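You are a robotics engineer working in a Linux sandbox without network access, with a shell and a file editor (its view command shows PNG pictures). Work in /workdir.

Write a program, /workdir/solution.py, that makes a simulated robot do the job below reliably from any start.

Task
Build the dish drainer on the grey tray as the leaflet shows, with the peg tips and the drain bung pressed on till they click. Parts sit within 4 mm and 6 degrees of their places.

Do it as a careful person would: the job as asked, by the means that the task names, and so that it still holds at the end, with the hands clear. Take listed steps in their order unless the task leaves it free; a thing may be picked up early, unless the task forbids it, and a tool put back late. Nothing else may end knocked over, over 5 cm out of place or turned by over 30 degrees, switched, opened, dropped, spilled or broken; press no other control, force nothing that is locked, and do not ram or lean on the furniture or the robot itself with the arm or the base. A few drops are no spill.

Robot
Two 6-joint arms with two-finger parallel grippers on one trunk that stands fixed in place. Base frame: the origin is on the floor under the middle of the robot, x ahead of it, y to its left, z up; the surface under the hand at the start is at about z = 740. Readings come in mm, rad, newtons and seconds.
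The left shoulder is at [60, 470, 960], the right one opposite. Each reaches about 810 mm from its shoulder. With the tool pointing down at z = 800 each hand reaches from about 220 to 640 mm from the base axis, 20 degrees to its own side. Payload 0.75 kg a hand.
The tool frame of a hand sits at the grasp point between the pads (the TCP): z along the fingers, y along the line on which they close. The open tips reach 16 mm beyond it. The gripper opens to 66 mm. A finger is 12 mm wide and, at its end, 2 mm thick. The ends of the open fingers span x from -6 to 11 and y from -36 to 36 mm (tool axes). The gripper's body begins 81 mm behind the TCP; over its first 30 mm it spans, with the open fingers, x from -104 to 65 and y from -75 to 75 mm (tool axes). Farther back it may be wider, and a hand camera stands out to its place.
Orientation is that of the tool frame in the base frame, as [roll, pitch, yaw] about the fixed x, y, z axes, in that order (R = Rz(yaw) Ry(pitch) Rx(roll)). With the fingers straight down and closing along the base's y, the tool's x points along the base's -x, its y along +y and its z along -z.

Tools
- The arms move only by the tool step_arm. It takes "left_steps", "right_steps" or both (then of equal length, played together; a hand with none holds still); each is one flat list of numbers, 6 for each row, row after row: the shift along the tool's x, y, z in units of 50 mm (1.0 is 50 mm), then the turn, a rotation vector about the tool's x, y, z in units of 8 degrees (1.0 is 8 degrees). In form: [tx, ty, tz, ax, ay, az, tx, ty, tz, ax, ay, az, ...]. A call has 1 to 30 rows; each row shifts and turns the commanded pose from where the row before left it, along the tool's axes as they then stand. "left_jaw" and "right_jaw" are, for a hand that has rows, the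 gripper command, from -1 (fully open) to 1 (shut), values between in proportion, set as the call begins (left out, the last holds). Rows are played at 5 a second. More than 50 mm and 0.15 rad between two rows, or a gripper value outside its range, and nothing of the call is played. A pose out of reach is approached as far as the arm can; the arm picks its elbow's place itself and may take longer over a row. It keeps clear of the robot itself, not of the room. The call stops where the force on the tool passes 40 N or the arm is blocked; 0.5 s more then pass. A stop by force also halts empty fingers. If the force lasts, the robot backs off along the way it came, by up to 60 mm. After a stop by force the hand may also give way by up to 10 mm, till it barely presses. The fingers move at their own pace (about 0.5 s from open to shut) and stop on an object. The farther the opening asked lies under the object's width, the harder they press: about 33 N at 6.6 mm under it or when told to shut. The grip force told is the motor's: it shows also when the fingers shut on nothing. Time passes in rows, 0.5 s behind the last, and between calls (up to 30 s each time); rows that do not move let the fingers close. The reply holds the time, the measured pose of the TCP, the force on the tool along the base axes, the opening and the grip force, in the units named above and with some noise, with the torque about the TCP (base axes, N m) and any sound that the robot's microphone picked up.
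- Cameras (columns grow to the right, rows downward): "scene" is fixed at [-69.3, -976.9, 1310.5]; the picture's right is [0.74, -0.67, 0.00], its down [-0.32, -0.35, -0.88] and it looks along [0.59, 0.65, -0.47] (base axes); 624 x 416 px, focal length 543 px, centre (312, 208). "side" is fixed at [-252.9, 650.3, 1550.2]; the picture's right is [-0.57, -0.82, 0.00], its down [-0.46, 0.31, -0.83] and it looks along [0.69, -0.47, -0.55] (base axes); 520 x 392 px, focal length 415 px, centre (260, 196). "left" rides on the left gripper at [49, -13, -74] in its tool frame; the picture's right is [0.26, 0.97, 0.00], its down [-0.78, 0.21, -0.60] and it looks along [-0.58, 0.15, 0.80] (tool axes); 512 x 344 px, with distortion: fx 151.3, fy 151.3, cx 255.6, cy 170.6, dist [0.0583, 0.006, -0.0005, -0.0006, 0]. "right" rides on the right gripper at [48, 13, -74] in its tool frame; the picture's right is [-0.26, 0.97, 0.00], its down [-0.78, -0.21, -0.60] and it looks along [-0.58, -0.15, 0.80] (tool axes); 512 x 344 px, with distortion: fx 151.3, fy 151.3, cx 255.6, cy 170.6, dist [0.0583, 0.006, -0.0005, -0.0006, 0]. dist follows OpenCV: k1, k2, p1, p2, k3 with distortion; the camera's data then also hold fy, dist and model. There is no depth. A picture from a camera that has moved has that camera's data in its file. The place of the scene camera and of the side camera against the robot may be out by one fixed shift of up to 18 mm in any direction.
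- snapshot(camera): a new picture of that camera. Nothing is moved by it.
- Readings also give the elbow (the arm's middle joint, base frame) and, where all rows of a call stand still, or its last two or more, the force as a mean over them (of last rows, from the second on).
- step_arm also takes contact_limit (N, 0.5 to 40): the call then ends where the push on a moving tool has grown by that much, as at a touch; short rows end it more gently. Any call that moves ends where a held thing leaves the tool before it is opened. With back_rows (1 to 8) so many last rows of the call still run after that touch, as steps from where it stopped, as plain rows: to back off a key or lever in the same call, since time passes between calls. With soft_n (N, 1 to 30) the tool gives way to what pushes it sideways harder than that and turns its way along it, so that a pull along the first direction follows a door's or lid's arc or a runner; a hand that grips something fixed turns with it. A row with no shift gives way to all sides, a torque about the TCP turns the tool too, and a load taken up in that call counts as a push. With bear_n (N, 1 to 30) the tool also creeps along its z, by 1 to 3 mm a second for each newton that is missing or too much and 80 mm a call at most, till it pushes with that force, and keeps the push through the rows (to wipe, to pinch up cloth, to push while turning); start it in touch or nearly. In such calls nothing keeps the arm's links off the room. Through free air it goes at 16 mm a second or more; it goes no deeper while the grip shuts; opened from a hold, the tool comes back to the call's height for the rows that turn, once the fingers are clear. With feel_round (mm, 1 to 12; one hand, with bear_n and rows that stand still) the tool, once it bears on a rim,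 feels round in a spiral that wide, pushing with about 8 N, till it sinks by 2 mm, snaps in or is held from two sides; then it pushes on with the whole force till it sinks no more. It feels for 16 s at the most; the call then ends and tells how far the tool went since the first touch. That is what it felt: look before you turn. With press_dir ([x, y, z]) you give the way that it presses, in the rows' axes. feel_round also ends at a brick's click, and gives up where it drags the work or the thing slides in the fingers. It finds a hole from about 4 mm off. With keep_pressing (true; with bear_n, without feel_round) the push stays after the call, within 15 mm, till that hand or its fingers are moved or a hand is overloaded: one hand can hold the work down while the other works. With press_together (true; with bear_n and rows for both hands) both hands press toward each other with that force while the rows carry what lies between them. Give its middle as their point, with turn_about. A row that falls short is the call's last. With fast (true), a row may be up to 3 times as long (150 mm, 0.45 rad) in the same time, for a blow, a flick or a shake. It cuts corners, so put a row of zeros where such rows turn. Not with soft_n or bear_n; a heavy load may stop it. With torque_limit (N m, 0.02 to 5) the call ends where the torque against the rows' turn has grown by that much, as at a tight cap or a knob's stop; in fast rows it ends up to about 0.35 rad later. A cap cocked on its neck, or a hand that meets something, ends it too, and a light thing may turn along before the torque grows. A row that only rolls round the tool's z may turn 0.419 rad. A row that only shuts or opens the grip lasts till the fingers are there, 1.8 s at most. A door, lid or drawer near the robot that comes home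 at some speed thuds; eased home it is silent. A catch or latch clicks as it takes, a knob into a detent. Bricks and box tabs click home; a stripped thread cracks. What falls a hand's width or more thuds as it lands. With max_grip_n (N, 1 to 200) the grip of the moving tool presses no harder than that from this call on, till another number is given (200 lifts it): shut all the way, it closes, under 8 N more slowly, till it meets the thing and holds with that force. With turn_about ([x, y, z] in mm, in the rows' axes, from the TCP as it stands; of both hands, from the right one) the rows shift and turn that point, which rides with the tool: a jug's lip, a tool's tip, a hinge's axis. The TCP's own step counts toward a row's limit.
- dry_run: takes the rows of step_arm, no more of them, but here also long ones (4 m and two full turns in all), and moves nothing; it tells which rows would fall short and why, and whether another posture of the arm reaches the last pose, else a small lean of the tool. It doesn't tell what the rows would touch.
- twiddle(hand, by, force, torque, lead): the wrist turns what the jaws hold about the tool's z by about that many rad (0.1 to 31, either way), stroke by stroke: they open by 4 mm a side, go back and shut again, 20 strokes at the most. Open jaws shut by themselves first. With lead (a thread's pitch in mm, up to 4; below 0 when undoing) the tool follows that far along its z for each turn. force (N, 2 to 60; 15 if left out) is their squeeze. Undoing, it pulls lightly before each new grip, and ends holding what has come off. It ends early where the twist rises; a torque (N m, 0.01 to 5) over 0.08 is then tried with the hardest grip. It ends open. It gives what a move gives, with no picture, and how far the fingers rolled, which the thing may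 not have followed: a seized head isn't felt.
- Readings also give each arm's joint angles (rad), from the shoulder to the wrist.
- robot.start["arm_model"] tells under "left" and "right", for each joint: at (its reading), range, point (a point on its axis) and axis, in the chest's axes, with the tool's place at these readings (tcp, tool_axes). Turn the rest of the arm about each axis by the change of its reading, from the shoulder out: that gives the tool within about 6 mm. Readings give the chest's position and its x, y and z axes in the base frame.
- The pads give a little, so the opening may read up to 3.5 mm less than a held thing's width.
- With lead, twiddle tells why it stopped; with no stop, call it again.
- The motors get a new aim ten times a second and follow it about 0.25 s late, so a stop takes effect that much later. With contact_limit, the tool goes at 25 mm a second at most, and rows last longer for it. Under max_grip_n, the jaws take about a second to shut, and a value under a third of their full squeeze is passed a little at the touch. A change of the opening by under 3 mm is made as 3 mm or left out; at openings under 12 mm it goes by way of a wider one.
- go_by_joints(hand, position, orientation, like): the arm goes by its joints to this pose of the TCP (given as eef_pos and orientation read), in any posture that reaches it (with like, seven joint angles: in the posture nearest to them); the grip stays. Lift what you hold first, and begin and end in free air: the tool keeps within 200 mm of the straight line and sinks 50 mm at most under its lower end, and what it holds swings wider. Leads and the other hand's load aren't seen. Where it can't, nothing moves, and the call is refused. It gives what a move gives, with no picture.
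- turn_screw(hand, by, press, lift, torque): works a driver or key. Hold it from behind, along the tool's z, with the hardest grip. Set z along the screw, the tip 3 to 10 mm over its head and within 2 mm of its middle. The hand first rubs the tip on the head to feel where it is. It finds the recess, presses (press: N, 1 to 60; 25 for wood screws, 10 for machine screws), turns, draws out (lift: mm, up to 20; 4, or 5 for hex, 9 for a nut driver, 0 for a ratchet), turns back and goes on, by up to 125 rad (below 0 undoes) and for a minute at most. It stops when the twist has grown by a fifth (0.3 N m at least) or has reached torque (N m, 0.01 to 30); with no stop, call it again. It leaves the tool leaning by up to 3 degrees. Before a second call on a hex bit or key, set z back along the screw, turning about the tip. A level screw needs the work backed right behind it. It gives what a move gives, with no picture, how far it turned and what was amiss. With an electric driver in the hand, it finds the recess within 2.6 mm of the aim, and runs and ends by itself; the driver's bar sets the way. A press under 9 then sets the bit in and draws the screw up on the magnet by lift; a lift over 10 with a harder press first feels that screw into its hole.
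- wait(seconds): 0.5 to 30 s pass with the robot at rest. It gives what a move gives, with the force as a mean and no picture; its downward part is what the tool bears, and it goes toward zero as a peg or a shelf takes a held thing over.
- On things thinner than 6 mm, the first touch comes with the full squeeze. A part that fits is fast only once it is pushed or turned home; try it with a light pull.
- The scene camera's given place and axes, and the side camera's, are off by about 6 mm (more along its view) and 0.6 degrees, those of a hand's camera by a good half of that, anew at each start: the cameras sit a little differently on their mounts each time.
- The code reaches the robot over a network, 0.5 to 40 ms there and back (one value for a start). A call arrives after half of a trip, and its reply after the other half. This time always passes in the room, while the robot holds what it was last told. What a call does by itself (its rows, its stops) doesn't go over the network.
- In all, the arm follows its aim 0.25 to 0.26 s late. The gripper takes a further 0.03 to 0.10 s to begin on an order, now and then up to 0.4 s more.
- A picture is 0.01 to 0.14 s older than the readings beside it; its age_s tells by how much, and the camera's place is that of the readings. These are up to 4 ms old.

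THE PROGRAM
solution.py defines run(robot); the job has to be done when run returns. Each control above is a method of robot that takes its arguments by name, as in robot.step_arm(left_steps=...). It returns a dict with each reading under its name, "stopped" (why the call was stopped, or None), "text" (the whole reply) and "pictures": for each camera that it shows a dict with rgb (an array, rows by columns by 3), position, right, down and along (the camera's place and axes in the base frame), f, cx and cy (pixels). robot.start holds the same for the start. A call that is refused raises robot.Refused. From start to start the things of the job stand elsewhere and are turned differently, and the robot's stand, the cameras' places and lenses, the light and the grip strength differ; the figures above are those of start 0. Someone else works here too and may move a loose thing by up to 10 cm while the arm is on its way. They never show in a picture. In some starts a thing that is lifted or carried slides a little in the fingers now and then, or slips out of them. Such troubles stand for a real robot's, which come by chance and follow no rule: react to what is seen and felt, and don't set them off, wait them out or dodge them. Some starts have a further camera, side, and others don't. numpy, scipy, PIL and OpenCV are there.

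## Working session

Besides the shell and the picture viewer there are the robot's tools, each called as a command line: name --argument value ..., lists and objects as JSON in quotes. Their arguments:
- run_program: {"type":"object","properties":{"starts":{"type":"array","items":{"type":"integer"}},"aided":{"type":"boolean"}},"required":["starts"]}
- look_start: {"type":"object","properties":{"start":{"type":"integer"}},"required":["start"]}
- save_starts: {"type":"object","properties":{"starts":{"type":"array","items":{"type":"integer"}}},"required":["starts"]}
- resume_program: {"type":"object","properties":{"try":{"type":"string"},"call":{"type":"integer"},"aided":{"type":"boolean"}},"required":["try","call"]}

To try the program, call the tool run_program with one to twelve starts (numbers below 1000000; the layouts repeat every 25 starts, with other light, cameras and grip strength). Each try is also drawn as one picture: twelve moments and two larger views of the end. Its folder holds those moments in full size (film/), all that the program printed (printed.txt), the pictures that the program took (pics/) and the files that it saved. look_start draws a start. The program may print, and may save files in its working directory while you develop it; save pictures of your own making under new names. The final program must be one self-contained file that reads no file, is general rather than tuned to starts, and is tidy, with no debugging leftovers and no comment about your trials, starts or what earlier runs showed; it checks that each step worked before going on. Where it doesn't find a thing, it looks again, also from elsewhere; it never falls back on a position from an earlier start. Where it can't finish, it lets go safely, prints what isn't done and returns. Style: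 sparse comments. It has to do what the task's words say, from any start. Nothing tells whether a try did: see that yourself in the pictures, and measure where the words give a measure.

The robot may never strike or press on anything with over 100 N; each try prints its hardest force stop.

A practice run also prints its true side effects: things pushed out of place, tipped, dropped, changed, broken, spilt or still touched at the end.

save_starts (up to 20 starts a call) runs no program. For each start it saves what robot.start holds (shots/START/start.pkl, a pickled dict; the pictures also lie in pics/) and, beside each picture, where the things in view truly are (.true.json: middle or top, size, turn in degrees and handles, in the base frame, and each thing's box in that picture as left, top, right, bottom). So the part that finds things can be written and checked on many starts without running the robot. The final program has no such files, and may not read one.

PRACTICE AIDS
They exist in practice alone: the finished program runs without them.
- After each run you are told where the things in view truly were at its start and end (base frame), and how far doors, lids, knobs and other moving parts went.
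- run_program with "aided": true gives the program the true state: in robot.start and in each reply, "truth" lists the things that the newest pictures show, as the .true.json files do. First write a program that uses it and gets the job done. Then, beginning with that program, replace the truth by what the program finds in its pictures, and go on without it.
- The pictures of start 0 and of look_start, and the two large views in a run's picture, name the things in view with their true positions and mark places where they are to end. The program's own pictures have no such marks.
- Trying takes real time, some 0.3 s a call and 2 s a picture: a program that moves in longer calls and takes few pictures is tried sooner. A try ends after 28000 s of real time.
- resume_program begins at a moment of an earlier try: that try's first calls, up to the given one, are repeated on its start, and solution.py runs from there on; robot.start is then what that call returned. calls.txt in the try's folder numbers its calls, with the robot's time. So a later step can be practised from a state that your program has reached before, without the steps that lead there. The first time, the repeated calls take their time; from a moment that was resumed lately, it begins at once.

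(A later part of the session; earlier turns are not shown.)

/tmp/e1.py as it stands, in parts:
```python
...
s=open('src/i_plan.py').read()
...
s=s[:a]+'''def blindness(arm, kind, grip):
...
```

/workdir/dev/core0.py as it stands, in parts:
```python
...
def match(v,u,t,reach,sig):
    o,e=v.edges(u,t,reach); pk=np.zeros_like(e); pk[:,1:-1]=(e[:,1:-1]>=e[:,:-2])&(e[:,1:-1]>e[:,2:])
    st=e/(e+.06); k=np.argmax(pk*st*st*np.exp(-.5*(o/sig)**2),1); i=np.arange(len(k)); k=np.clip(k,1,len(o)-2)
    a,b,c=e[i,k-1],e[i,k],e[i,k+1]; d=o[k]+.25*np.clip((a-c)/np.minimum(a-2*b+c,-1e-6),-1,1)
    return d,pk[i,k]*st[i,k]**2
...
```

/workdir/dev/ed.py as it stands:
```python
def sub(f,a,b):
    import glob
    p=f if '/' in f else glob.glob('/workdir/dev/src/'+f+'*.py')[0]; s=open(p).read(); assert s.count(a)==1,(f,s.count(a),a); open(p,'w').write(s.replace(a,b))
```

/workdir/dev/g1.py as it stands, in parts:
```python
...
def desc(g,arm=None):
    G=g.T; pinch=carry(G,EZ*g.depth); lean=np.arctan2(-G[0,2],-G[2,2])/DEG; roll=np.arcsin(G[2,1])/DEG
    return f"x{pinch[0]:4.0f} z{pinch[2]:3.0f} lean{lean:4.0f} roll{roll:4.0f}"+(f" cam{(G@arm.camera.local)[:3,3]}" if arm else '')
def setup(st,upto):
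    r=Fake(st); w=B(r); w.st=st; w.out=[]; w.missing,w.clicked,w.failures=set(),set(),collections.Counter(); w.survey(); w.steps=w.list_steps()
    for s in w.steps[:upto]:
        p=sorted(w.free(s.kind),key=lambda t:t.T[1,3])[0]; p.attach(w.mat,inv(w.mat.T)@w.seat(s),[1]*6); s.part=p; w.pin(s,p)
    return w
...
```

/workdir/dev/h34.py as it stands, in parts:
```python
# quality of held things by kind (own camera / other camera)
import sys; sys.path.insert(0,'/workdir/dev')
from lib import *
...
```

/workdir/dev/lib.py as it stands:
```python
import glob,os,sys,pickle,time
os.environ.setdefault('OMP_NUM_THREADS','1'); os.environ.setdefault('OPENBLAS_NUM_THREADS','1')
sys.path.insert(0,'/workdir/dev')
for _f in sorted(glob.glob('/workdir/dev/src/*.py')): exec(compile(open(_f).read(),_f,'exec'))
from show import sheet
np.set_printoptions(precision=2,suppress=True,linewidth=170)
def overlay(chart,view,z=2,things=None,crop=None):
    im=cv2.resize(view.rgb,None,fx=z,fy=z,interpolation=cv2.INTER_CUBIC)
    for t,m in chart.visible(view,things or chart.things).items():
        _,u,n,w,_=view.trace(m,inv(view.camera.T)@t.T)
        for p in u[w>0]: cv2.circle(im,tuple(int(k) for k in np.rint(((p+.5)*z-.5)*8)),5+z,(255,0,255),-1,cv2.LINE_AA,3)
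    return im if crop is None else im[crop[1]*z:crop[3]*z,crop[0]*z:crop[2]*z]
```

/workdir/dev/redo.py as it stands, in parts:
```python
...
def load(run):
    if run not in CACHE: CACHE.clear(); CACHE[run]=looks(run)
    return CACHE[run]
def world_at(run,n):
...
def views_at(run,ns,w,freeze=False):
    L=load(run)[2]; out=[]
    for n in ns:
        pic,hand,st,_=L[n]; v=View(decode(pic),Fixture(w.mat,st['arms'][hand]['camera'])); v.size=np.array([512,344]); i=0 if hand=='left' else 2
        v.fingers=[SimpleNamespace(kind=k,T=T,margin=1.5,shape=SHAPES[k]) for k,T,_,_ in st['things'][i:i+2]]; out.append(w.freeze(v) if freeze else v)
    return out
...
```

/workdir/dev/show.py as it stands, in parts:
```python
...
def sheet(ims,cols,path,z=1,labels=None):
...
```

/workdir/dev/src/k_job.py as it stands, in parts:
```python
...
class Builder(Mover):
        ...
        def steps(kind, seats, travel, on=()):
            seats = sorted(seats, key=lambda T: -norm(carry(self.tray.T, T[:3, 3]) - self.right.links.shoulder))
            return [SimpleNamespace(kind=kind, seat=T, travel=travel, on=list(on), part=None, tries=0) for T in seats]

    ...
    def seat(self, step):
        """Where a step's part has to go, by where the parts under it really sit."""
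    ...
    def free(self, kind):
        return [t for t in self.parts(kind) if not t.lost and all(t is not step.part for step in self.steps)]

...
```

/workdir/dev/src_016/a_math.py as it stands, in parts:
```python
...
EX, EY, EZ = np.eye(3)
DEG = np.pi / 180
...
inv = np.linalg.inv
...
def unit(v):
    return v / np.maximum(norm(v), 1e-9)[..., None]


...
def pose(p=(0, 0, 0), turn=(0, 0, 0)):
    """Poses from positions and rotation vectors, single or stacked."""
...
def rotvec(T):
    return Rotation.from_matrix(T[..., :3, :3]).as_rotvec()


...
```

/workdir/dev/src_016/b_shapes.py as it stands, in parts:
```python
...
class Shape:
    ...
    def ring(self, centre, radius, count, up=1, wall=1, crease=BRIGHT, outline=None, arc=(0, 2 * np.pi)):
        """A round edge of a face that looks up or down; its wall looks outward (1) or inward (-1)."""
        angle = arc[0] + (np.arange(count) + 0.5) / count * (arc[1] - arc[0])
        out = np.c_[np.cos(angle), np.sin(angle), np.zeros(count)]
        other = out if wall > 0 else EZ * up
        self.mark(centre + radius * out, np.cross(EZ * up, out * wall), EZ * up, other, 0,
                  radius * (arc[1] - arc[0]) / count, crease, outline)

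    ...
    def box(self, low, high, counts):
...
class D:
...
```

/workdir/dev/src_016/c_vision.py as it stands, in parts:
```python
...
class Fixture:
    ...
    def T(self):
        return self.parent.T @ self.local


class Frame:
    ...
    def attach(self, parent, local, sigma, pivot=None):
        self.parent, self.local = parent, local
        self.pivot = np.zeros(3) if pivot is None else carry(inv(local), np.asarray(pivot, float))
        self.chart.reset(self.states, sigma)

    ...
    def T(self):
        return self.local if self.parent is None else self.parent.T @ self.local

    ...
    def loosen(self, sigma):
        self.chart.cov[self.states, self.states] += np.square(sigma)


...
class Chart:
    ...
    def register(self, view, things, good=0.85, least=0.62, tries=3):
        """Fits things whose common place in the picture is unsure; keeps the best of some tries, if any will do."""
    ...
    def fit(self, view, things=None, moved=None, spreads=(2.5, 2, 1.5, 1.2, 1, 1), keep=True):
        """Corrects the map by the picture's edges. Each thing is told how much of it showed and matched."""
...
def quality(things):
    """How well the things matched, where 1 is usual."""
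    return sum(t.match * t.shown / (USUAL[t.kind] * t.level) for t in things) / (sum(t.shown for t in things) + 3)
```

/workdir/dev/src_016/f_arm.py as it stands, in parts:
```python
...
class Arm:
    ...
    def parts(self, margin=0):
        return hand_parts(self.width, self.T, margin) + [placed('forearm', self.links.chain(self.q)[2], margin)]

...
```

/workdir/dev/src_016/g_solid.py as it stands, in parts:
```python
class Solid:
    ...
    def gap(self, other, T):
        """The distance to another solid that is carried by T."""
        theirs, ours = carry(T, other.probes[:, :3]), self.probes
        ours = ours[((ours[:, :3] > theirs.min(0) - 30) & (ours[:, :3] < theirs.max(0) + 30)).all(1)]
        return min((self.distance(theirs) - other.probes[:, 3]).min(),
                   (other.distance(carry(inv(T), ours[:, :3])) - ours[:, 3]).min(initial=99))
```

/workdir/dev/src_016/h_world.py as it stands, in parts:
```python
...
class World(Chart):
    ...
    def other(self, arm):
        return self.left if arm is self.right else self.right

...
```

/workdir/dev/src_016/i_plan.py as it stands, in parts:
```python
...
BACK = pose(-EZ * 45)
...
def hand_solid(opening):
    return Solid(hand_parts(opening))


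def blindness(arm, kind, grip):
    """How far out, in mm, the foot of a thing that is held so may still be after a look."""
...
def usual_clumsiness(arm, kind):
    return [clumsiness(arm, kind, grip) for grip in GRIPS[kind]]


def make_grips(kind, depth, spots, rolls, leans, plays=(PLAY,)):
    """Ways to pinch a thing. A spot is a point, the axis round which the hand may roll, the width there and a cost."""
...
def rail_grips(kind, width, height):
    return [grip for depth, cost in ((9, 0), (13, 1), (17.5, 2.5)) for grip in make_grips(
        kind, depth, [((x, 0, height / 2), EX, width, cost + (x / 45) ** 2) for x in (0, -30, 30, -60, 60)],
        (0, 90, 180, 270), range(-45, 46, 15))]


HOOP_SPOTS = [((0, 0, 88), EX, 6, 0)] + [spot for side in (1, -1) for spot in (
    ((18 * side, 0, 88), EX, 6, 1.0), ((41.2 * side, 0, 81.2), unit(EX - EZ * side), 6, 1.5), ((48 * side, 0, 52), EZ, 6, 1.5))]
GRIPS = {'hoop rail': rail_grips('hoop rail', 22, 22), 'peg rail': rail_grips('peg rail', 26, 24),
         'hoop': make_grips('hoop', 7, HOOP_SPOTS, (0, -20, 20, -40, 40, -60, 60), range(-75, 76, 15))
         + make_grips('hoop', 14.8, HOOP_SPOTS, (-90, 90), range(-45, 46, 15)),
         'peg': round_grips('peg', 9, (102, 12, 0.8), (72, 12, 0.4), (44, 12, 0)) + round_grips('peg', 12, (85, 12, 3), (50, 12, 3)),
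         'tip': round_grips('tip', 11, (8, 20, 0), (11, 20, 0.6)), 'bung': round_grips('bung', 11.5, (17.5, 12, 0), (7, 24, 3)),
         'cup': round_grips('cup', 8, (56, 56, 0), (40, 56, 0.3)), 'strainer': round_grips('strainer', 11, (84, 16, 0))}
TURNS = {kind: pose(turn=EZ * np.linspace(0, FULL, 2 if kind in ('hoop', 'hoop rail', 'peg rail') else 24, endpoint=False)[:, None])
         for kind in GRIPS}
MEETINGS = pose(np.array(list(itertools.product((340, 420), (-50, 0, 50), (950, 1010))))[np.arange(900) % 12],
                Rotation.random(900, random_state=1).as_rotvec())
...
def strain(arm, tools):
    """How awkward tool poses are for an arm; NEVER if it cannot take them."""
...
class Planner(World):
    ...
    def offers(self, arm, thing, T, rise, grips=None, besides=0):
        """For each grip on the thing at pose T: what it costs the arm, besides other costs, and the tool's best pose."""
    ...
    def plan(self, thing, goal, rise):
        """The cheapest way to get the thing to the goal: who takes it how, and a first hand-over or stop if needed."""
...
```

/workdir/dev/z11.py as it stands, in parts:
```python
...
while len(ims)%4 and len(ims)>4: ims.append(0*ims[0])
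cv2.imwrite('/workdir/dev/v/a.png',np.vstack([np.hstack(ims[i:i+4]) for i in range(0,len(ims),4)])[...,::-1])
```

```bash
cd /workdir; cat > dev/w1.py <<'E'
# wide re-find of held things on logged looks
import sys; sys.path.insert(0,'/workdir/dev')
from redo import *
np.set_printoptions(precision=0,suppress=True,linewidth=200)
ims=[]
for a in sys.argv[1:]:
    r,n=a.split(':'); run='runs/'+r.replace('_','_start'); n=int(n); res=[]
    for rep in range(3):
        w=world_at(run,n); w.random=np.random.default_rng(rep); L=load(run)[2]; hand=L[n][1]; v=views_at(run,[n],w)[0]
        arm=next(x for x in w.arms if x.held); t=arm.held; v.blockers=w.other(getattr(w,hand)).parts(2.5)
        w.cov*=0; T0=t.local.copy(); t.attach(arm,t.local,eval(os.environ.get('S','[5,.5,5,.2,.3,.2]')),EZ*7); t0=time.time()
        ok=w.register(v,[t],0.85,0.66,int(os.environ.get('N',4))); D_=t.local@inv(T0)
        res.append(f"{quality([t]) if ok else 0:.2f} {rotvec(D_)/DEG} {time.time()-t0:.1f}s")
    print(a,t.kind,*res,sep=' | ')
    ims.append(overlay(w,v,2,[t],(70,0,440,210)))
sheet(ims,3,'dev/v/a.png',labels=sys.argv[1:])
E
python dev/w1.py 016_151:553 016_151:560 016_151:591 016_158:444 016_158:450 016_158:476 016_163:765 016_163:783 016_163:787 016_154:306 016_154:355 016_173:244 016_173:248 016_163:124 016_174:98 016_151:134
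```

```text
016_151:553 | hoop | 0.82 [ 31.  -2. -11.] 0.7s | 0.00 [ 0. -0.  0.] 0.6s | 0.00 [ 0. -0.  0.] 0.7s
016_151:560 | hoop | 0.72 [ 22.   8. -13.] 0.7s | 0.70 [ 23.   6. -13.] 0.8s | 0.00 [ 0. -0.  0.] 0.7s
016_151:591 | hoop | 0.00 [-0.  0.  0.] 0.9s | 0.00 [-0.  0.  0.] 0.9s | 0.00 [-0.  0.  0.] 0.6s
016_158:444 | hoop | 0.86 [ 17.  -1. -17.] 0.6s | 0.86 [ 15.  -3. -18.] 0.9s | 0.85 [ 14.  -3. -18.] 0.4s
016_158:450 | hoop | 0.74 [ 24.   2. -13.] 1.1s | 0.80 [ 26.   2. -13.] 0.8s | 0.00 [-0. -0.  0.] 0.9s
016_158:476 | hoop | 0.00 [ 0. -0. -0.] 1.0s | 0.00 [ 0. -0. -0.] 1.0s | 0.00 [ 0. -0. -0.] 0.8s
016_163:765 | hoop | 0.89 [-2. -4.  5.] 0.2s | 0.87 [-0.  1.  6.] 0.3s | 0.85 [-1. -1.  6.] 0.2s
016_163:783 | hoop | 0.00 [0. 0. 0.] 1.3s | 0.00 [0. 0. 0.] 0.9s | 0.00 [0. 0. 0.] 1.2s
016_163:787 | hoop | 0.00 [0. 0. 0.] 1.0s | 0.00 [0. 0. 0.] 1.0s | 0.00 [0. 0. 0.] 1.3s
016_154:306 | hoop | 0.90 [  3. -13.   3.] 0.7s | 0.93 [  8. -19.   7.] 0.4s | 1.07 [ 10. -28.  10.] 0.4s
016_154:355 | hoop | 1.01 [11. -9.  4.] 0.1s | 1.04 [11. -7.  3.] 0.3s | 0.86 [10. -4.  3.] 0.3s
016_173:244 | hoop | 0.82 [-22. -18.  -5.] 1.3s | 0.84 [-22. -20.  -5.] 0.5s | 0.84 [-22. -21.  -5.] 0.7s
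016_173:248 | hoop | 1.17 [-10.  -0.   3.] 0.3s | 1.18 [-10.  -0.   3.] 0.3s | 1.18 [-10.  -0.   3.] 0.2s
016_163:124 | hoop rail | 0.00 [-0.  0.  0.] 1.1s | 0.00 [-0.  0.  0.] 1.1s | 0.00 [-0.  0.  0.] 1.1s
016_174:98 | hoop rail | 0.00 [0. 0. 0.] 1.1s | 0.00 [0. 0. 0.] 1.1s | 0.00 [0. 0. 0.] 1.1s
016_151:134 | peg rail | 0.00 [-0.  0.  0.] 1.5s | 0.00 [-0.  0.  0.] 1.5s | 0.00 [-0.  0.  0.] 1.5s
```

```bash
cd /workdir; cp -r dev/src dev/src_016b 2>/dev/null; cat dev/ed.py; cat > dev/e_a.py <<'E'
from ed import sub
sub('b_', """        s.box((D.ho_x0, -D.ho_y, 0), (D.ho_x1, D.ho_y, D.ho_z), (40, 40, 4))
""", """        s.box((D.ho_x0, -D.ho_y, 0), (D.ho_x1, D.ho_y, D.ho_z), (40, 40, 4))
    if holder and not mat:
        for x, y in itertools.product((-D.hoop_w, D.hoop_w), range(-85, 86, 34)):
            s.ring((x, y, D.ho_z), 3.3, 10, wall=-1)
        for y in (-65, 0, 65):
            s.ring((-126, y, D.ho_z), 6.3, 16, wall=-1)
""")
E
python dev/e_a.py; cat > dev/w2.py <<'E'
import sys; sys.path.insert(0,'/workdir/dev')
from redo import *
ims=[]; Q=[]
for r in ('016_171','016_153','016_160','016_168'):
    run='runs/'+r.replace('_','_start'); L=load(run)[2]; ns=[n for n in L if L[n][2]['things'][5][3]>40 and L[n][2]['things'][5][2]<.45][::3][:14]; out=[]
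    for n in ns:
        w=world_at(run,n); v=views_at(run,[n],w)[0]; w.cov*=0; w.holder.loosen([.7,.7,.3,.002,.002,.003]); w.fit(v,[w.holder]); out.append(f"{n}:{L[n][2]['things'][5][2]*100:.0f}>{w.holder.match*100:.0f}/{w.holder.shown:.0f}")
        if (r,n) in(('016_171',594),) or len(out)==5: ims.append(overlay(w,v,2,[w.holder],(0,0,512,230)))
    print(r,*out)
sheet(ims[:4],2,'dev/v/a.png')
E
python dev/w2.py
```

```text
def sub(f,a,b):
    import glob
    p=f if '/' in f else glob.glob('/workdir/dev/src/'+f+'*.py')[0]; s=open(p).read(); assert s.count(a)==1,(f,s.count(a),a); open(p,'w').write(s.replace(a,b))
016_171 169:33>58/108 346:44>61/89 594:20>55/134
016_153 226:28>48/67 254:43>62/96 269:39>54/147 297:44>65/120
016_160 94:38>43/88 212:9>11/47 372:29>55/99 402:39>70/112 721:10>10/89 926:39>60/125
016_168 188:40>60/78
```

View /workdir/dev/v/a.png

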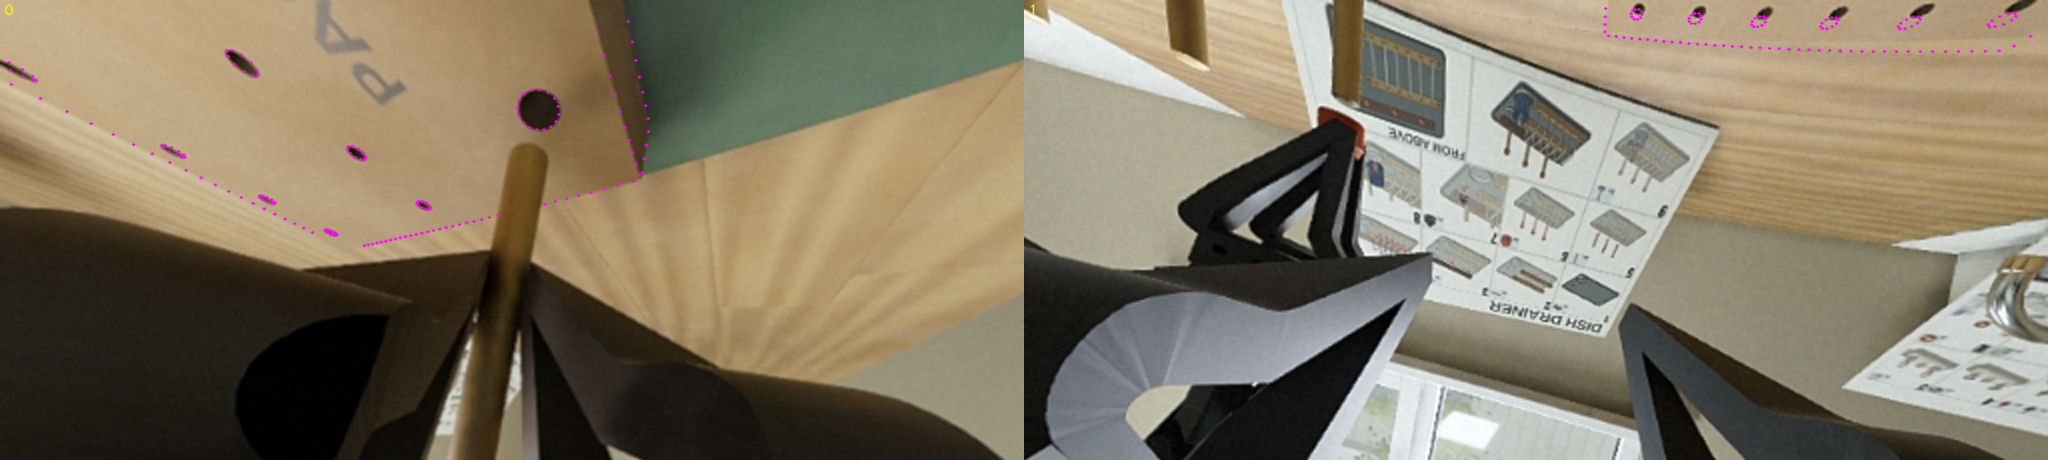

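```bash
cd /workdir; cat > dev/e_b.py <<'E'
from ed import sub
sub('i_', """HOOP_SPOTS = [((0, 0, 88), EX, 6, 0)] + [spot for side in (1, -1) for spot in (
    ((18 * side, 0, 88), EX, 6, 1.0), ((41.2 * side, 0, 81.2), unit(EX - EZ * side), 6, 1.5), ((48 * side, 0, 52), EZ, 6, 1.5))]
""", """def hoop_grips():
    \"\"\"The hand may roll round a straight part of the wire; on a bend the pads would twist the hoop into their own plane.\"\"\"
    bar = [((x, 0, 88), EX, 6, abs(x) / 18) for x in (0, -18, 18, 9)]
    bends = [((41.2 * side, 0, 81.2), unit(EX - EZ * side), 6, 1.5) for side in (1, -1)]
    legs = [((48 * side, 0, 56), EZ, 6, 1.5) for side in (1, -1)]
    return [grip for depth, spots, rolls, leans in (
        (7, bar[:3], range(-60, 61, 20), range(-75, 76, 15)), (7, bar[2:], (-50, -40, -30, -20, 20, 30, 40, 50), (-23, -8)),
        (7, bar[2:], (-50, -30, 30, 50), (-15, 0)), (7, bends, [0], range(-75, 76, 10)),
        (7, legs, range(-60, 61, 15), (-75, -60, -45, -35, -25, 25, 35, 45, 60, 75)),
        (14.8, bar[:3] + bends + legs, (-90, 90), range(-45, 46, 15))) for grip in make_grips('hoop', depth, spots, rolls, leans)]


""")
sub('i_', """         'hoop': make_grips('hoop', 7, HOOP_SPOTS, (0, -20, 20, -40, 40, -60, 60), range(-75, 76, 15))
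         + make_grips('hoop', 14.8, HOOP_SPOTS, (-90, 90), range(-45, 46, 15)),
""", "")
sub('i_', """'peg rail': rail_grips('peg rail', 26, 24),
""", """'peg rail': rail_grips('peg rail', 26, 24), 'hoop': hoop_grips(),
""")
sub('i_', """        blind += 8 * max(1 - abs(eye[1]) / 24, 0) + min(80 * max(abs(eye[1]) / max(eye[2], 1) - 0.3, 0), 20)
""", """        blind += 10 * max(1 - abs(eye[1]) / 28, 0) + min(80 * max(abs(eye[1]) / max(eye[2], 1) - 0.3, 0), 20)
        blind += 12 * max(abs(grip.T[0, 2]) - 0.55, 0)
""")
E
python dev/e_b.py; cat > dev/g5.py <<'E'
import sys; sys.path.insert(0,'/workdir/dev')
from g1 import *
print(len(GRIPS['hoop']))
def d2(g,arm=None): return desc(g,arm)+f" tw{np.degrees(np.arccos(abs(g.T[1,1]))):3.0f}"
for st in map(int,sys.argv[1:]):
  for k in range(6):
    w=setup(st,3+k); s=w.steps[3+k]; goal=w.seat(s); t=sorted(w.free('hoop'),key=lambda t:t.T[1,3])[0]; t0=time.time()
    p=w.plan(t,goal,34)
    print(st,k,f'{time.time()-t0:.0f}s',*([f'{p.cost:4.1f}',p.arm.hand[0],d2(p.grip),*(['->',d2(p.passing.grip,p.passing.taker)] if hasattr(p,'passing') else [])] if p else ['none']),flush=True)
E
python dev/g5.py 1 13 19 > dev/g5a.txt & python dev/g5.py 18 0 23 > dev/g5b.txt; wait; cat dev/g5a.txt dev/g5b.txt
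```

```text
432
1 0 4s 13.2 l x  48 z 56 lean  25 roll   0 tw  0 -> x  18 z 88 lean -49 roll  60 cam[-66. -33. 122.] tw 60
1 1 4s 12.5 l x  48 z 56 lean  25 roll   0 tw  0 -> x  18 z 88 lean -49 roll  60 cam[-66. -33. 122.] tw 60
1 2 5s 12.2 l x  48 z 56 lean  25 roll   0 tw  0 -> x  18 z 88 lean -49 roll  60 cam[-66. -33. 122.] tw 60
1 3 4s 12.0 l x  48 z 56 lean  25 roll   0 tw  0 -> x  18 z 88 lean -49 roll  60 cam[-66. -33. 122.] tw 60
1 4 4s 12.0 l x  48 z 56 lean  25 roll   0 tw  0 -> x  18 z 88 lean -49 roll  60 cam[-66. -33. 122.] tw 60
1 5 4s 12.2 l x -41 z 81 lean -25 roll   0 tw  0 -> x  18 z 88 lean -49 roll  60 cam[-66. -33. 122.] tw 60
13 0 4s 13.8 l x -18 z 88 lean -32 roll -20 tw 20 -> x  18 z 88 lean -12 roll  50 cam[-40. -47. 146.] tw 50
13 1 5s 13.8 l x  41 z 81 lean  35 roll   0 tw  0 -> x  18 z 88 lean -23 roll  50 cam[-49. -41. 141.] tw 50
13 2 3s 13.3 l x  48 z 56 lean  22 roll   0 tw 30 -> x   9 z 88 lean -23 roll  50 cam[-58. -41. 141.] tw 50
13 3 4s 13.2 l x  41 z 81 lean  35 roll   0 tw  0 -> x   9 z 88 lean -33 roll  50 cam[-66. -34. 135.] tw 50
13 4 5s 13.3 l x  48 z 56 lean  25 roll   0 tw  0 -> x   9 z 88 lean -33 roll  50 cam[-66. -34. 135.] tw 50
13 5 4s 18.2 l x   0 z 88 lean -19 roll -40 tw 40 -> x  48 z 56 lean  24 roll   0 cam[ 43.  16. 149.] tw 15
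19 0 5s 15.3 l x  41 z 81 lean  35 roll   0 tw  0 -> x   9 z 88 lean -29 roll  40 cam[-66. -27. 139.] tw 40
19 1 5s 16.3 l x  18 z 88 lean -47 roll  20 tw 20
19 2 6s 17.7 l x  48 z 56 lean  25 roll   0 tw  0
19 3 5s 12.0 l x   0 z 88 lean -16 roll  20 tw 20
19 4 5s  8.4 l x   0 z 88 lean -16 roll  20 tw 20
19 5 6s  7.7 l x   0 z 88 lean -16 roll  20 tw 20
432
18 0 3s  6.8 r x  18 z 88 lean -19 roll  40 tw 40
18 1 3s  7.7 r x  18 z 88 lean -19 roll  40 tw 40
18 2 3s  9.1 r x   9 z 88 lean -29 roll  40 tw 40
18 3 3s 12.5 l x  41 z 81 lean  35 roll   0 tw  0 -> x   9 z 88 lean -29 roll  40 cam[-66. -26. 139.] tw 40
18 4 4s 12.3 l x  41 z 81 lean  35 roll   0 tw  0 -> x   9 z 88 lean -29 roll  40 cam[-66. -26. 139.] tw 40
18 5 4s 10.9 l x -18 z 88 lean -19 roll -40 tw 40 -> x  18 z 88 lean -23 roll  50 cam[-49. -42. 141.] tw 50
0 0 5s  6.9 r x  18 z 88 lean -19 roll  40 tw 40
0 1 3s  7.7 r x  18 z 88 lean -19 roll  40 tw 40
0 2 4s 10.2 r x   9 z 88 lean -23 roll  50 tw 50
0 3 4s 13.0 l x  18 z 88 lean  32 roll  20 tw 20 -> x  18 z 88 lean -12 roll  50 cam[-41. -47. 147.] tw 50
0 4 4s 12.9 l x  41 z 81 lean  35 roll   0 tw  0 -> x  18 z 88 lean -23 roll  50 cam[-49. -41. 142.] tw 50
0 5 4s 11.0 l x -18 z 88 lean -19 roll -40 tw 40 -> x  18 z 88 lean -23 roll  50 cam[-49. -41. 142.] tw 50
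23 0 4s 14.1 l x  41 z 81 lean  35 roll   0 tw  0 -> x   9 z 88 lean -29 roll  40 cam[-68. -27. 138.] tw 40
23 1 4s 13.3 l x  41 z 81 lean  35 roll   0 tw  0 -> x   9 z 88 lean -29 roll  40 cam[-68. -27. 138.] tw 40
23 2 4s 13.0 l x  41 z 81 lean  35 roll   0 tw  0 -> x   9 z 88 lean -29 roll  40 cam[-68. -27. 138.] tw 40
23 3 3s 12.8 l x  41 z 81 lean  35 roll   0 tw  0 -> x   9 z 88 lean -29 roll  40 cam[-68. -27. 138.] tw 40
23 4 5s 12.8 l x  41 z 81 lean  35 roll   0 tw  0 -> x   9 z 88 lean -29 roll  40 cam[-68. -27. 138.] tw 40
23 5 5s 11.7 l x -18 z 88 lean -19 roll -40 tw 40 -> x  18 z 88 lean -23 roll  50 cam[-50. -43. 139.] tw 50
```

```bash
cd /workdir; cat dev/src/d_links.py | sed -n 1,80p | grep -n "def \|chain" ; cat > dev/g6.py <<'E'
import sys; sys.path.insert(0,'/workdir/dev')
from g1 import *
G=GRIPS['hoop']
def d2(g,arm=None): return desc(g,arm)+f" tw{np.degrees(np.arccos(abs(g.T[1,1]))):3.0f}"
H=hand_solid(19)
for a in sys.argv[1:]:
    st,k=map(int,a.split(':')); w=setup(st,3+k); s=w.steps[3+k]; goal=w.seat(s); t=sorted(w.free('hoop'),key=lambda t:t.T[1,3])[0]
    c,_=w.offers(w.right,t,goal,34,None,usual_clumsiness(w.right,'hoop')); p,_=w.offers(w.left,t,t.T,30); R=[]
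    for i in np.argsort(p)[:120]:
        for j in np.argsort(c)[:14]:
            for T in TURNS['hoop']:
                b=inv(G[i].T)@T@G[j].T; g=H.gap(H,b)
                if g>=3:
                    first=MEETINGS@pose(-b[:3,3]/2); second=first@b
                    aw=sum(np.maximum(strain(arm,x),strain(arm,x@BACK)) for arm,x in((w.left,first),(w.right,second)))+0.5*(1-(first@inv(G[i].T))[:,2,2])
                    R.append((p[i]+c[j]+max(14-g,0)**2/60+aw.min(),f'gap {g:.0f} ang {np.degrees(np.arccos(b[2,2])):.0f} aw {aw.min():.1f} give {p[i]:.1f} (#{(p<p[i]).sum()}) {d2(G[i])} | take {c[j]:.1f} {d2(G[j],w.right)}'))
    print(a)
    for r in sorted(R)[:4]: print(f'  {r[0]:.1f}',r[1])
E
python dev/g6.py 1:0 1:3 13:2 13:5 0:3 23:2
```

```text
4:def about(axis, angle):
14:def read_pose(reply, hand):
21:    def __init__(self, start, hand):
33:    def chain(self, q):
40:    def tool(self, q):
41:        return self.chain(q)[..., 6, :, :]
43:    def twists(self, q):
44:        frames = self.chain(q)
47:    def jacobian(self, q):
53:    def solve(self, T):
65:    def refine(self, q, T):
71:    def angles(self, reply, hand):
74:    def weight_torques(self, q):
76:        frames = self.chain(q)
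1:0
  9.6 gap 11 ang 74 aw 0.2 give 2.7 (#20) x  48 z 56 lean  24 roll   0 tw 15 | take 6.5 x  18 z 88 lean -49 roll  60 cam[-66. -33. 122.] tw 60
  9.8 gap 13 ang 80 aw 0.2 give 3.0 (#27) x  48 z 56 lean  25 roll   0 tw  0 | take 6.5 x  18 z 88 lean -49 roll  60 cam[-66. -33. 122.] tw 60
  10.0 gap 8 ang 80 aw 0.2 give 2.6 (#17) x -41 z 81 lean -25 roll   0 tw  0 | take 6.5 x  18 z 88 lean -49 roll  60 cam[-66. -33. 122.] tw 60
  10.5 gap 7 ang 80 aw 0.2 give 2.9 (#24) x  41 z 81 lean  25 roll   0 tw  0 | take 6.5 x  18 z 88 lean -49 roll  60 cam[-66. -33. 122.] tw 60
1:3
  8.6 gap 13 ang 80 aw 0.2 give 2.4 (#54) x  48 z 56 lean  25 roll   0 tw  0 | take 5.9 x  18 z 88 lean -49 roll  60 cam[-66. -33. 122.] tw 60
  8.6 gap 7 ang 73 aw 0.3 give 1.6 (#24) x -41 z 81 lean -15 roll   0 tw  0 | take 5.9 x  18 z 88 lean -49 roll  60 cam[-66. -33. 122.] tw 60
  8.7 gap 8 ang 80 aw 0.2 give 2.0 (#32) x -41 z 81 lean -25 roll   0 tw  0 | take 5.9 x  18 z 88 lean -49 roll  60 cam[-66. -33. 122.] tw 60
  8.8 gap 17 ang 84 aw 0.3 give 2.6 (#59) x  48 z 56 lean  24 roll   0 tw 15 | take 5.9 x  18 z 88 lean -49 roll  60 cam[-66. -33. 122.] tw 60
13:2
  9.5 gap 11 ang 72 aw 0.3 give 3.2 (#56) x  48 z 56 lean  22 roll   0 tw 30 | take 5.8 x   9 z 88 lean -23 roll  50 cam[-58. -41. 141.] tw 50
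  9.6 gap 3 ang 69 aw 0.2 give 2.6 (#47) x  41 z 81 lean  35 roll   0 tw  0 | take 4.9 x  18 z 88 lean -23 roll  50 cam[-49. -41. 141.] tw 50
  9.7 gap 5 ang 72 aw 0.3 give 3.2 (#56) x  48 z 56 lean  22 roll   0 tw 30 | take 4.9 x  18 z 88 lean -23 roll  50 cam[-49. -41. 141.] tw 50
  9.8 gap 14 ang 75 aw 0.2 give 2.6 (#47) x  41 z 81 lean  35 roll   0 tw  0 | take 7.0 x   9 z 88 lean -33 roll  50 cam[-66. -34. 135.] tw 50
13:5
  8.2 gap 7 ang 86 aw 0.3 give 2.5 (#76) x -18 z 88 lean -19 roll -40 tw 40 | take 4.7 x  18 z 88 lean -23 roll  50 cam[-49. -41. 141.] tw 50
  8.6 gap 12 ang 83 aw 0.3 give 3.5 (#116) x -18 z 88 lean -37 roll -40 tw 40 | take 4.7 x  18 z 88 lean -23 roll  50 cam[-49. -41. 141.] tw 50
  8.9 gap 7 ang 77 aw 0.3 give 3.5 (#116) x -18 z 88 lean -37 roll -40 tw 40 | take 4.3 x  18 z 88 lean -10 roll  40 cam[-40. -36. 154.] tw 40
  9.1 gap 4 ang 90 aw 0.2 give 2.4 (#67) x -18 z 88 lean  -0 roll -40 tw 40 | take 4.7 x  18 z 88 lean -23 roll  50 cam[-49. -41. 141.] tw 50
0:3
  9.2 gap 7 ang 69 aw 0.2 give 2.5 (#15) x  18 z 88 lean  32 roll  20 tw 20 | take 5.6 x  18 z 88 lean -12 roll  50 cam[-41. -47. 147.] tw 50
  9.3 gap 3 ang 69 aw 0.2 give 2.7 (#21) x  41 z 81 lean  35 roll   0 tw  0 | take 4.4 x  18 z 88 lean -23 roll  50 cam[-49. -41. 142.] tw 50
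  9.7 gap 5 ang 69 aw 0.2 give 2.7 (#21) x  41 z 81 lean  35 roll   0 tw  0 | take 5.4 x   9 z 88 lean -23 roll  50 cam[-58. -41. 142.] tw 50
  9.9 gap 10 ang 69 aw 0.2 give 2.7 (#21) x  41 z 81 lean  35 roll   0 tw  0 | take 6.7 x   9 z 88 lean -29 roll  40 cam[-67. -25. 140.] tw 40
23:2
  9.1 gap 10 ang 69 aw 0.2 give 2.7 (#22) x  41 z 81 lean  35 roll   0 tw  0 | take 6.0 x   9 z 88 lean -29 roll  40 cam[-68. -27. 138.] tw 40
  9.7 gap 6 ang 69 aw 0.2 give 2.7 (#22) x  41 z 81 lean  35 roll   0 tw  0 | take 5.8 x  18 z 88 lean -29 roll  40 cam[-59. -27. 138.] tw 40
  9.8 gap 3 ang 69 aw 0.2 give 2.7 (#22) x  41 z 81 lean  35 roll   0 tw  0 | take 5.0 x  18 z 88 lean -23 roll  50 cam[-50. -43. 139.] tw 50
  9.8 gap 6 ang 62 aw 0.3 give 2.7 (#20) x  48 z 56 lean  25 roll   0 tw  0 | take 6.0 x   9 z 88 lean -29 roll  40 cam[-68. -27. 138.] tw 40
```

```bash
cd /workdir; python dev/h22.py runs/016_* runs/015_* runs/014_* runs/013_* > dev/h22.txt; python - <<'E'
import re,collections,numpy as np
R=collections.defaultdict(list)
for l in open('/workdir/dev/h22.txt'):
    m=re.match(r'(\S+) (\d+)_\s*(\d+):\d+\s+(\w) cam \[(.*?)\] pinch x\s*(\S+) z\s*(\S+) lean\s*(\S+) roll\s*(\S+) tries (\d+) (\w+) (.*)',l)
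    cam=np.array(m[5].split(),float); px,pz,lean,roll=map(float,m.group(6,7,8,9))
    k=(int(round(px/18)*18),int(round(lean/15)*15),int(round(roll/20)*20),int(np.sign(cam[1]))*(1 if m[4]=='r' else -1))
    e=[float(x) for x in re.findall(r'-?\d+\.\d',m[12])]
    R[k].append((cam,int(m[10]),m[11],e,m[2]))
for k in sorted(R,key=lambda k:(k[2],k[1])):
    r=R[k]; E=np.array([x[3] for x in r if len(x[3])==3 and x[1]==1]).reshape(-1,3)
    print(k,'cam',np.mean([np.abs(x[0]) for x in r],0).round(),'n',len(r),'first',sum(x[1]==1 and x[2]=='rel' for x in r),'fail',sum(x[2]!='rel' for x in r),[x[1] for x in r if x[1]>1 and x[2]=='rel'],*(['mean',E.mean(0).round(1),'sd',E.std(0).round(1)] if len(E)>2 else []))
E
```

```text
(54, 15, 0, 1) cam [ 34.  20. 146.] n 3 first 1 fail 0 [3, 2]
(18, 30, 0, -1) cam [101.  14. 147.] n 9 first 5 fail 1 [4, 2, 4] mean [-0.  0.  0.] sd [0.3 0.4 0.5]
(-18, 60, 0, -1) cam [79.  9. 97.] n 1 first 1 fail 0 []
(0, 75, 0, -1) cam [96. 10. 73.] n 1 first 0 fail 0 [7]
(-18, 0, 20, -1) cam [ 30.  41. 170.] n 11 first 10 fail 0 [3] mean [ 0.3 -0.2 -0.2] sd [0.5 0.6 0.4]
(-18, 15, 20, 1) cam [ 51.  12. 163.] n 1 first 1 fail 0 []
(0, 15, 20, 1) cam [ 69.  13. 162.] n 4 first 4 fail 0 [] mean [-0.5 -0.6 -0.6] sd [0.3 0.7 0.6]
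(0, 15, 20, -1) cam [ 64.  34. 149.] n 3 first 2 fail 0 [5]
(36, 15, 20, 1) cam [  2.  38. 162.] n 2 first 0 fail 2 []
(18, 15, 20, -1) cam [ 81.  40. 150.] n 2 first 2 fail 0 []
(18, 30, 20, 1) cam [100.  10. 142.] n 4 first 1 fail 2 [2]
(18, 30, 20, -1) cam [103.  30. 134.] n 26 first 18 fail 1 [3, 2, 4, 4, 3, 2, 5] mean [ 0.1 -0.6 -0.8] sd [0.6 0.7 0.7]
(-18, 60, 20, -1) cam [79. 13. 83.] n 1 first 0 fail 0 [4]
(18, 75, 20, -1) cam [105.  19.  77.] n 6 first 4 fail 0 [4, 2] mean [-0.6  0.3  0.3] sd [0.3 0.3 0.5]
(0, 75, 20, -1) cam [91. 19. 76.] n 10 first 6 fail 1 [2, 7, 2] mean [-0.9  0.5  0.4] sd [0.2 0.7 0.7]
(-18, -15, 40, -1) cam [ 16.  69. 157.] n 3 first 3 fail 0 [] mean [-0.4 -0.6 -0.7] sd [0.4 0.4 0.1]
(-18, 0, 40, 1) cam [ 29.  44. 165.] n 3 first 2 fail 0 [2]
(-18, 0, 40, -1) cam [ 30.  64. 144.] n 2 first 0 fail 0 [2, 4]
(-18, 15, 40, 1) cam [ 49.  35. 155.] n 54 first 49 fail 1 [4, 5, 2, 5] mean [0.6 0.4 0.4] sd [0.5 0.6 0.6]
(0, 15, 40, 1) cam [ 68.  35. 154.] n 28 first 27 fail 0 [2] mean [0.6 0.4 0.5] sd [0.4 0.7 0.7]
(18, 15, 40, -1) cam [ 83.  53. 131.] n 6 first 0 fail 4 [6, 4]
(0, 30, 40, 1) cam [ 80.  21. 141.] n 3 first 3 fail 0 [] mean [0.2 0.2 0.1] sd [1.  0.4 0.4]
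(-18, 30, 40, 1) cam [ 52.  34. 150.] n 2 first 0 fail 0 [5, 5]
(18, 30, 40, -1) cam [ 99.  48. 122.] n 3 first 1 fail 1 [5]
(18, 45, 40, 1) cam [106.  14. 133.] n 2 first 0 fail 0 [8, 8]
(0, 45, 40, 1) cam [ 85.  22. 141.] n 4 first 3 fail 0 [2] mean [0.3 0.3 0.3] sd [0.3 0.3 0.4]
(18, 45, 40, -1) cam [108.  42. 124.] n 1 first 1 fail 0 []
(18, 60, 40, -1) cam [116.  10. 100.] n 5 first 3 fail 0 [4, 3] mean [-1.8  1.2  1.1] sd [0.1 0.8 1.1]
(-18, 0, 60, 1) cam [ 32.  64. 146.] n 6 first 4 fail 2 [] mean [0.9 0.5 0.5] sd [0.4 0.3 0.2]
(-18, 30, 60, 1) cam [ 47.  53. 140.] n 17 first 12 fail 4 [4] mean [0.8 0.4 0.4] sd [0.4 0.6 0.6]
(0, 30, 60, 1) cam [ 65.  60. 138.] n 1 first 1 fail 0 []
(-18, 45, 60, 1) cam [ 60.  30. 124.] n 1 first 0 fail 1 []
(0, 45, 60, 1) cam [ 83.  32. 127.] n 1 first 0 fail 0 [5]
(18, 45, 60, -1) cam [100.  49. 105.] n 15 first 1 fail 7 [3, 6, 8, 8, 5, 8, 4]
(18, 60, 60, 1) cam [105.  17. 114.] n 1 first 0 fail 0 [8]
(0, 60, 60, 1) cam [ 98.  18. 124.] n 2 first 2 fail 0 []
(-18, 60, 60, 1) cam [ 62.  30. 122.] n 1 first 0 fail 0 [5]
(-18, 60, 60, -1) cam [ 71.  27. 101.] n 1 first 0 fail 0 [3]
```

```bash
cd /workdir; cat > dev/e_c.py <<'E'
from ed import sub
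sub('i_', """    blind = min(12 * max(blindness(arm, kind, grip) - (0.65 if kind == 'hoop' else 1.25), 0) ** 2, 30)
    if kind == 'hoop':  # edge on, one leg hides the other; from too far aside, the legs mirror the rail
        blind += 10 * max(1 - abs(eye[1]) / 28, 0) + min(80 * max(abs(eye[1]) / max(eye[2], 1) - 0.3, 0), 20)
        blind += 12 * max(abs(grip.T[0, 2]) - 0.55, 0)
""", """    blind = min(12 * max(blindness(arm, kind, grip) - 1.25, 0) ** 2, 30)
    if kind == 'hoop':  # best seen from high over the near leg and a little aside; from far aside the legs mirror the rail
        blind += 0.22 * max(abs(eye[0]) - 70, 0) + 0.15 * np.clip(150 - eye[2], 0, 70)
        blind += 5 * max(1 - abs(eye[1]) / 26, 0) + min(70 * max(abs(eye[1]) / max(eye[2], 1) - 0.27, 0), 15)
""")
E
python dev/e_c.py; cat > dev/g7.py <<'E'
import sys; sys.path.insert(0,'/workdir/dev')
from g1 import *
G=GRIPS['hoop']; w=setup(1,3); cl=np.array(usual_clumsiness(w.right,'hoop'))
for i in np.argsort(cl+[g.cost for g in G])[:48]: print(f'{G[i].cost:.1f} {cl[i]:.1f} {blindness(w.right,"hoop",G[i]):.2f}',desc(G[i],w.right))
for i,g in enumerate(G):
    if desc(g).startswith('x   0') and 'roll  40' in desc(g): print('  ',f'{G[i].cost:.1f} {cl[i]:.1f} {blindness(w.right,"hoop",G[i]):.2f}',desc(G[i],w.right))
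E
python dev/g7.py
```

```text
0.8 0.2 0.93 x   9 z 88 lean  -9 roll -20 cam[-52.  37. 152.]
1.3 0.3 1.10 x   9 z 88 lean  -9 roll  30 cam[-52. -26. 158.]
1.8 0.2 1.03 x   9 z 88 lean -10 roll  40 cam[-52. -37. 152.]
1.3 0.7 0.79 x  18 z 88 lean  -0 roll -20 cam[-32.  40. 160.]
1.3 0.7 0.94 x  18 z 88 lean  -9 roll -20 cam[-43.  37. 152.]
1.3 1.0 1.06 x   9 z 88 lean -17 roll  30 cam[-60. -22. 151.]
1.7 0.7 1.33 x  18 z 88 lean  -0 roll  30 cam[-32. -29. 165.]
0.4 2.1 1.59 x   0 z 88 lean -16 roll -20 cam[-69.  34. 145.]
1.8 0.8 0.75 x  18 z 88 lean  -9 roll  30 cam[-43. -26. 158.]
2.3 0.7 1.09 x  18 z 88 lean  -0 roll  40 cam[-32. -42. 158.]
2.3 0.7 0.70 x  18 z 88 lean -10 roll  40 cam[-43. -37. 152.]
1.8 1.5 0.86 x  18 z 88 lean -17 roll  30 cam[-51. -22. 151.]
0.8 2.7 1.26 x   9 z 88 lean  -9 roll  20 cam[-52. -13. 161.]
1.4 2.1 1.61 x   0 z 88 lean -19 roll  40 cam[-69. -32. 146.]
2.4 1.2 0.75 x  18 z 88 lean -19 roll  40 cam[-51. -32. 146.]
2.0 2.0 1.21 x   9 z 88 lean -29 roll  40 cam[-69. -26. 138.]
1.3 3.2 0.88 x  18 z 88 lean  -9 roll  20 cam[-43. -13. 161.]
1.4 3.2 1.24 x   9 z 88 lean -26 roll  30 cam[-69. -16. 142.]
2.5 2.5 1.13 x  18 z 88 lean -29 roll  40 cam[-60. -26. 138.]
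1.4 3.7 1.11 x  18 z 88 lean -16 roll  20 cam[-51. -10. 154.]
2.7 2.7 1.26 x   9 z 88 lean -33 roll  50 cam[-69. -34. 133.]
1.0 4.6 1.68 x   9 z 88 lean -24 roll -20 cam[-69.  31. 135.]
1.9 3.9 1.37 x  18 z 88 lean -26 roll  30 cam[-60. -16. 142.]
0.1 6.1 1.80 x   0 z 88 lean -15 roll   0 cam[-69.  13. 153.]
1.3 5.0 1.00 x   9 z 88 lean  -9 roll -30 cam[-52.  48. 145.]
1.2 5.1 0.91 x   9 z 88 lean  -0 roll -30 cam[-41.  52. 152.]
2.6 3.7 1.16 x   9 z 88 lean -23 roll  50 cam[-60. -42. 140.]
3.2 3.2 1.19 x  18 z 88 lean -33 roll  50 cam[-60. -34. 133.]
1.3 5.3 1.36 x   9 z 88 lean -17 roll -30 cam[-60.  44. 138.]
1.7 5.6 0.79 x  18 z 88 lean  -0 roll -30 cam[-32.  52. 152.]
0.4 6.9 1.82 x   0 z 88 lean -16 roll  20 cam[-69. -10. 154.]
3.1 4.2 0.77 x  18 z 88 lean -23 roll  50 cam[-51. -42. 140.]
1.8 5.7 1.37 x  18 z 88 lean  -9 roll -30 cam[-43.  48. 145.]
2.6 5.2 1.10 x   9 z 88 lean -12 roll  50 cam[-52. -48. 145.]
2.6 5.2 1.41 x  18 z 88 lean -37 roll  40 cam[-66. -19. 131.]
1.1 7.1 1.82 x  18 z 88 lean -15 roll   0 cam[-51.  13. 153.]
3.1 5.7 0.73 x  18 z 88 lean -12 roll  50 cam[-43. -48. 145.]
1.0 7.8 1.76 x   9 z 88 lean -24 roll  20 cam[-69.  -7. 144.]
2.3 6.8 0.92 x  48 z 56 lean  24 roll   0 cam[ 40.  15. 151.]
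4.2 4.9 0.86 x  18 z 88 lean -49 roll  60 cam[-66. -33. 122.]
3.5 5.8 1.34 x  48 z 56 lean  41 roll   0 cam[ 60.  22. 149.]
2.8 6.6 0.90 x  48 z 56 lean  22 roll   0 cam[ 45.  17. 151.]
2.1 7.3 0.96 x  48 z 56 lean  25 roll   0 cam[ 37.  13. 151.]
1.4 8.2 1.74 x   9 z 88 lean -26 roll -30 cam[-69.  39. 129.]
3.0 6.7 1.37 x  48 z 56 lean  44 roll   0 cam[ 66.  18. 149.]
4.5 5.2 1.24 x  48 z 56 lean  35 roll   0 cam[ 54.  24. 149.]
2.6 7.1 1.16 x  48 z 56 lean  34 roll   0 cam[ 50.  14. 151.]
2.4 7.3 1.15 x  48 z 56 lean  35 roll   0 cam[ 53.  13. 151.]
   2.3 16.7 1.24 x   0 z 88 lean -66 roll  40 cam[-95.  12.  94.]
   1.9 24.9 2.17 x   0 z 88 lean -53 roll  40 cam[-93.  -4. 113.]
   1.6 10.2 1.75 x   0 z 88 lean -37 roll  40 cam[-84. -19. 131.]
   1.4 2.1 1.61 x   0 z 88 lean -19 roll  40 cam[-69. -32. 146.]
   1.3 30.0 3.45 x   0 z 88 lean  -0 roll  40 cam[-50. -42. 158.]
   1.6 31.7 3.93 x   0 z 88 lean  19 roll  40 cam[-27. -49. 166.]
   2.1 32.4 3.41 x   0 z 88 lean  37 roll  40 cam[ -3. -51. 169.]
   2.6 31.9 3.00 x   0 z 88 lean  53 roll  40 cam[ 22. -50. 167.]
   3.3 30.2 2.83 x   0 z 88 lean  66 roll  40 cam[ 45. -44. 161.]
```

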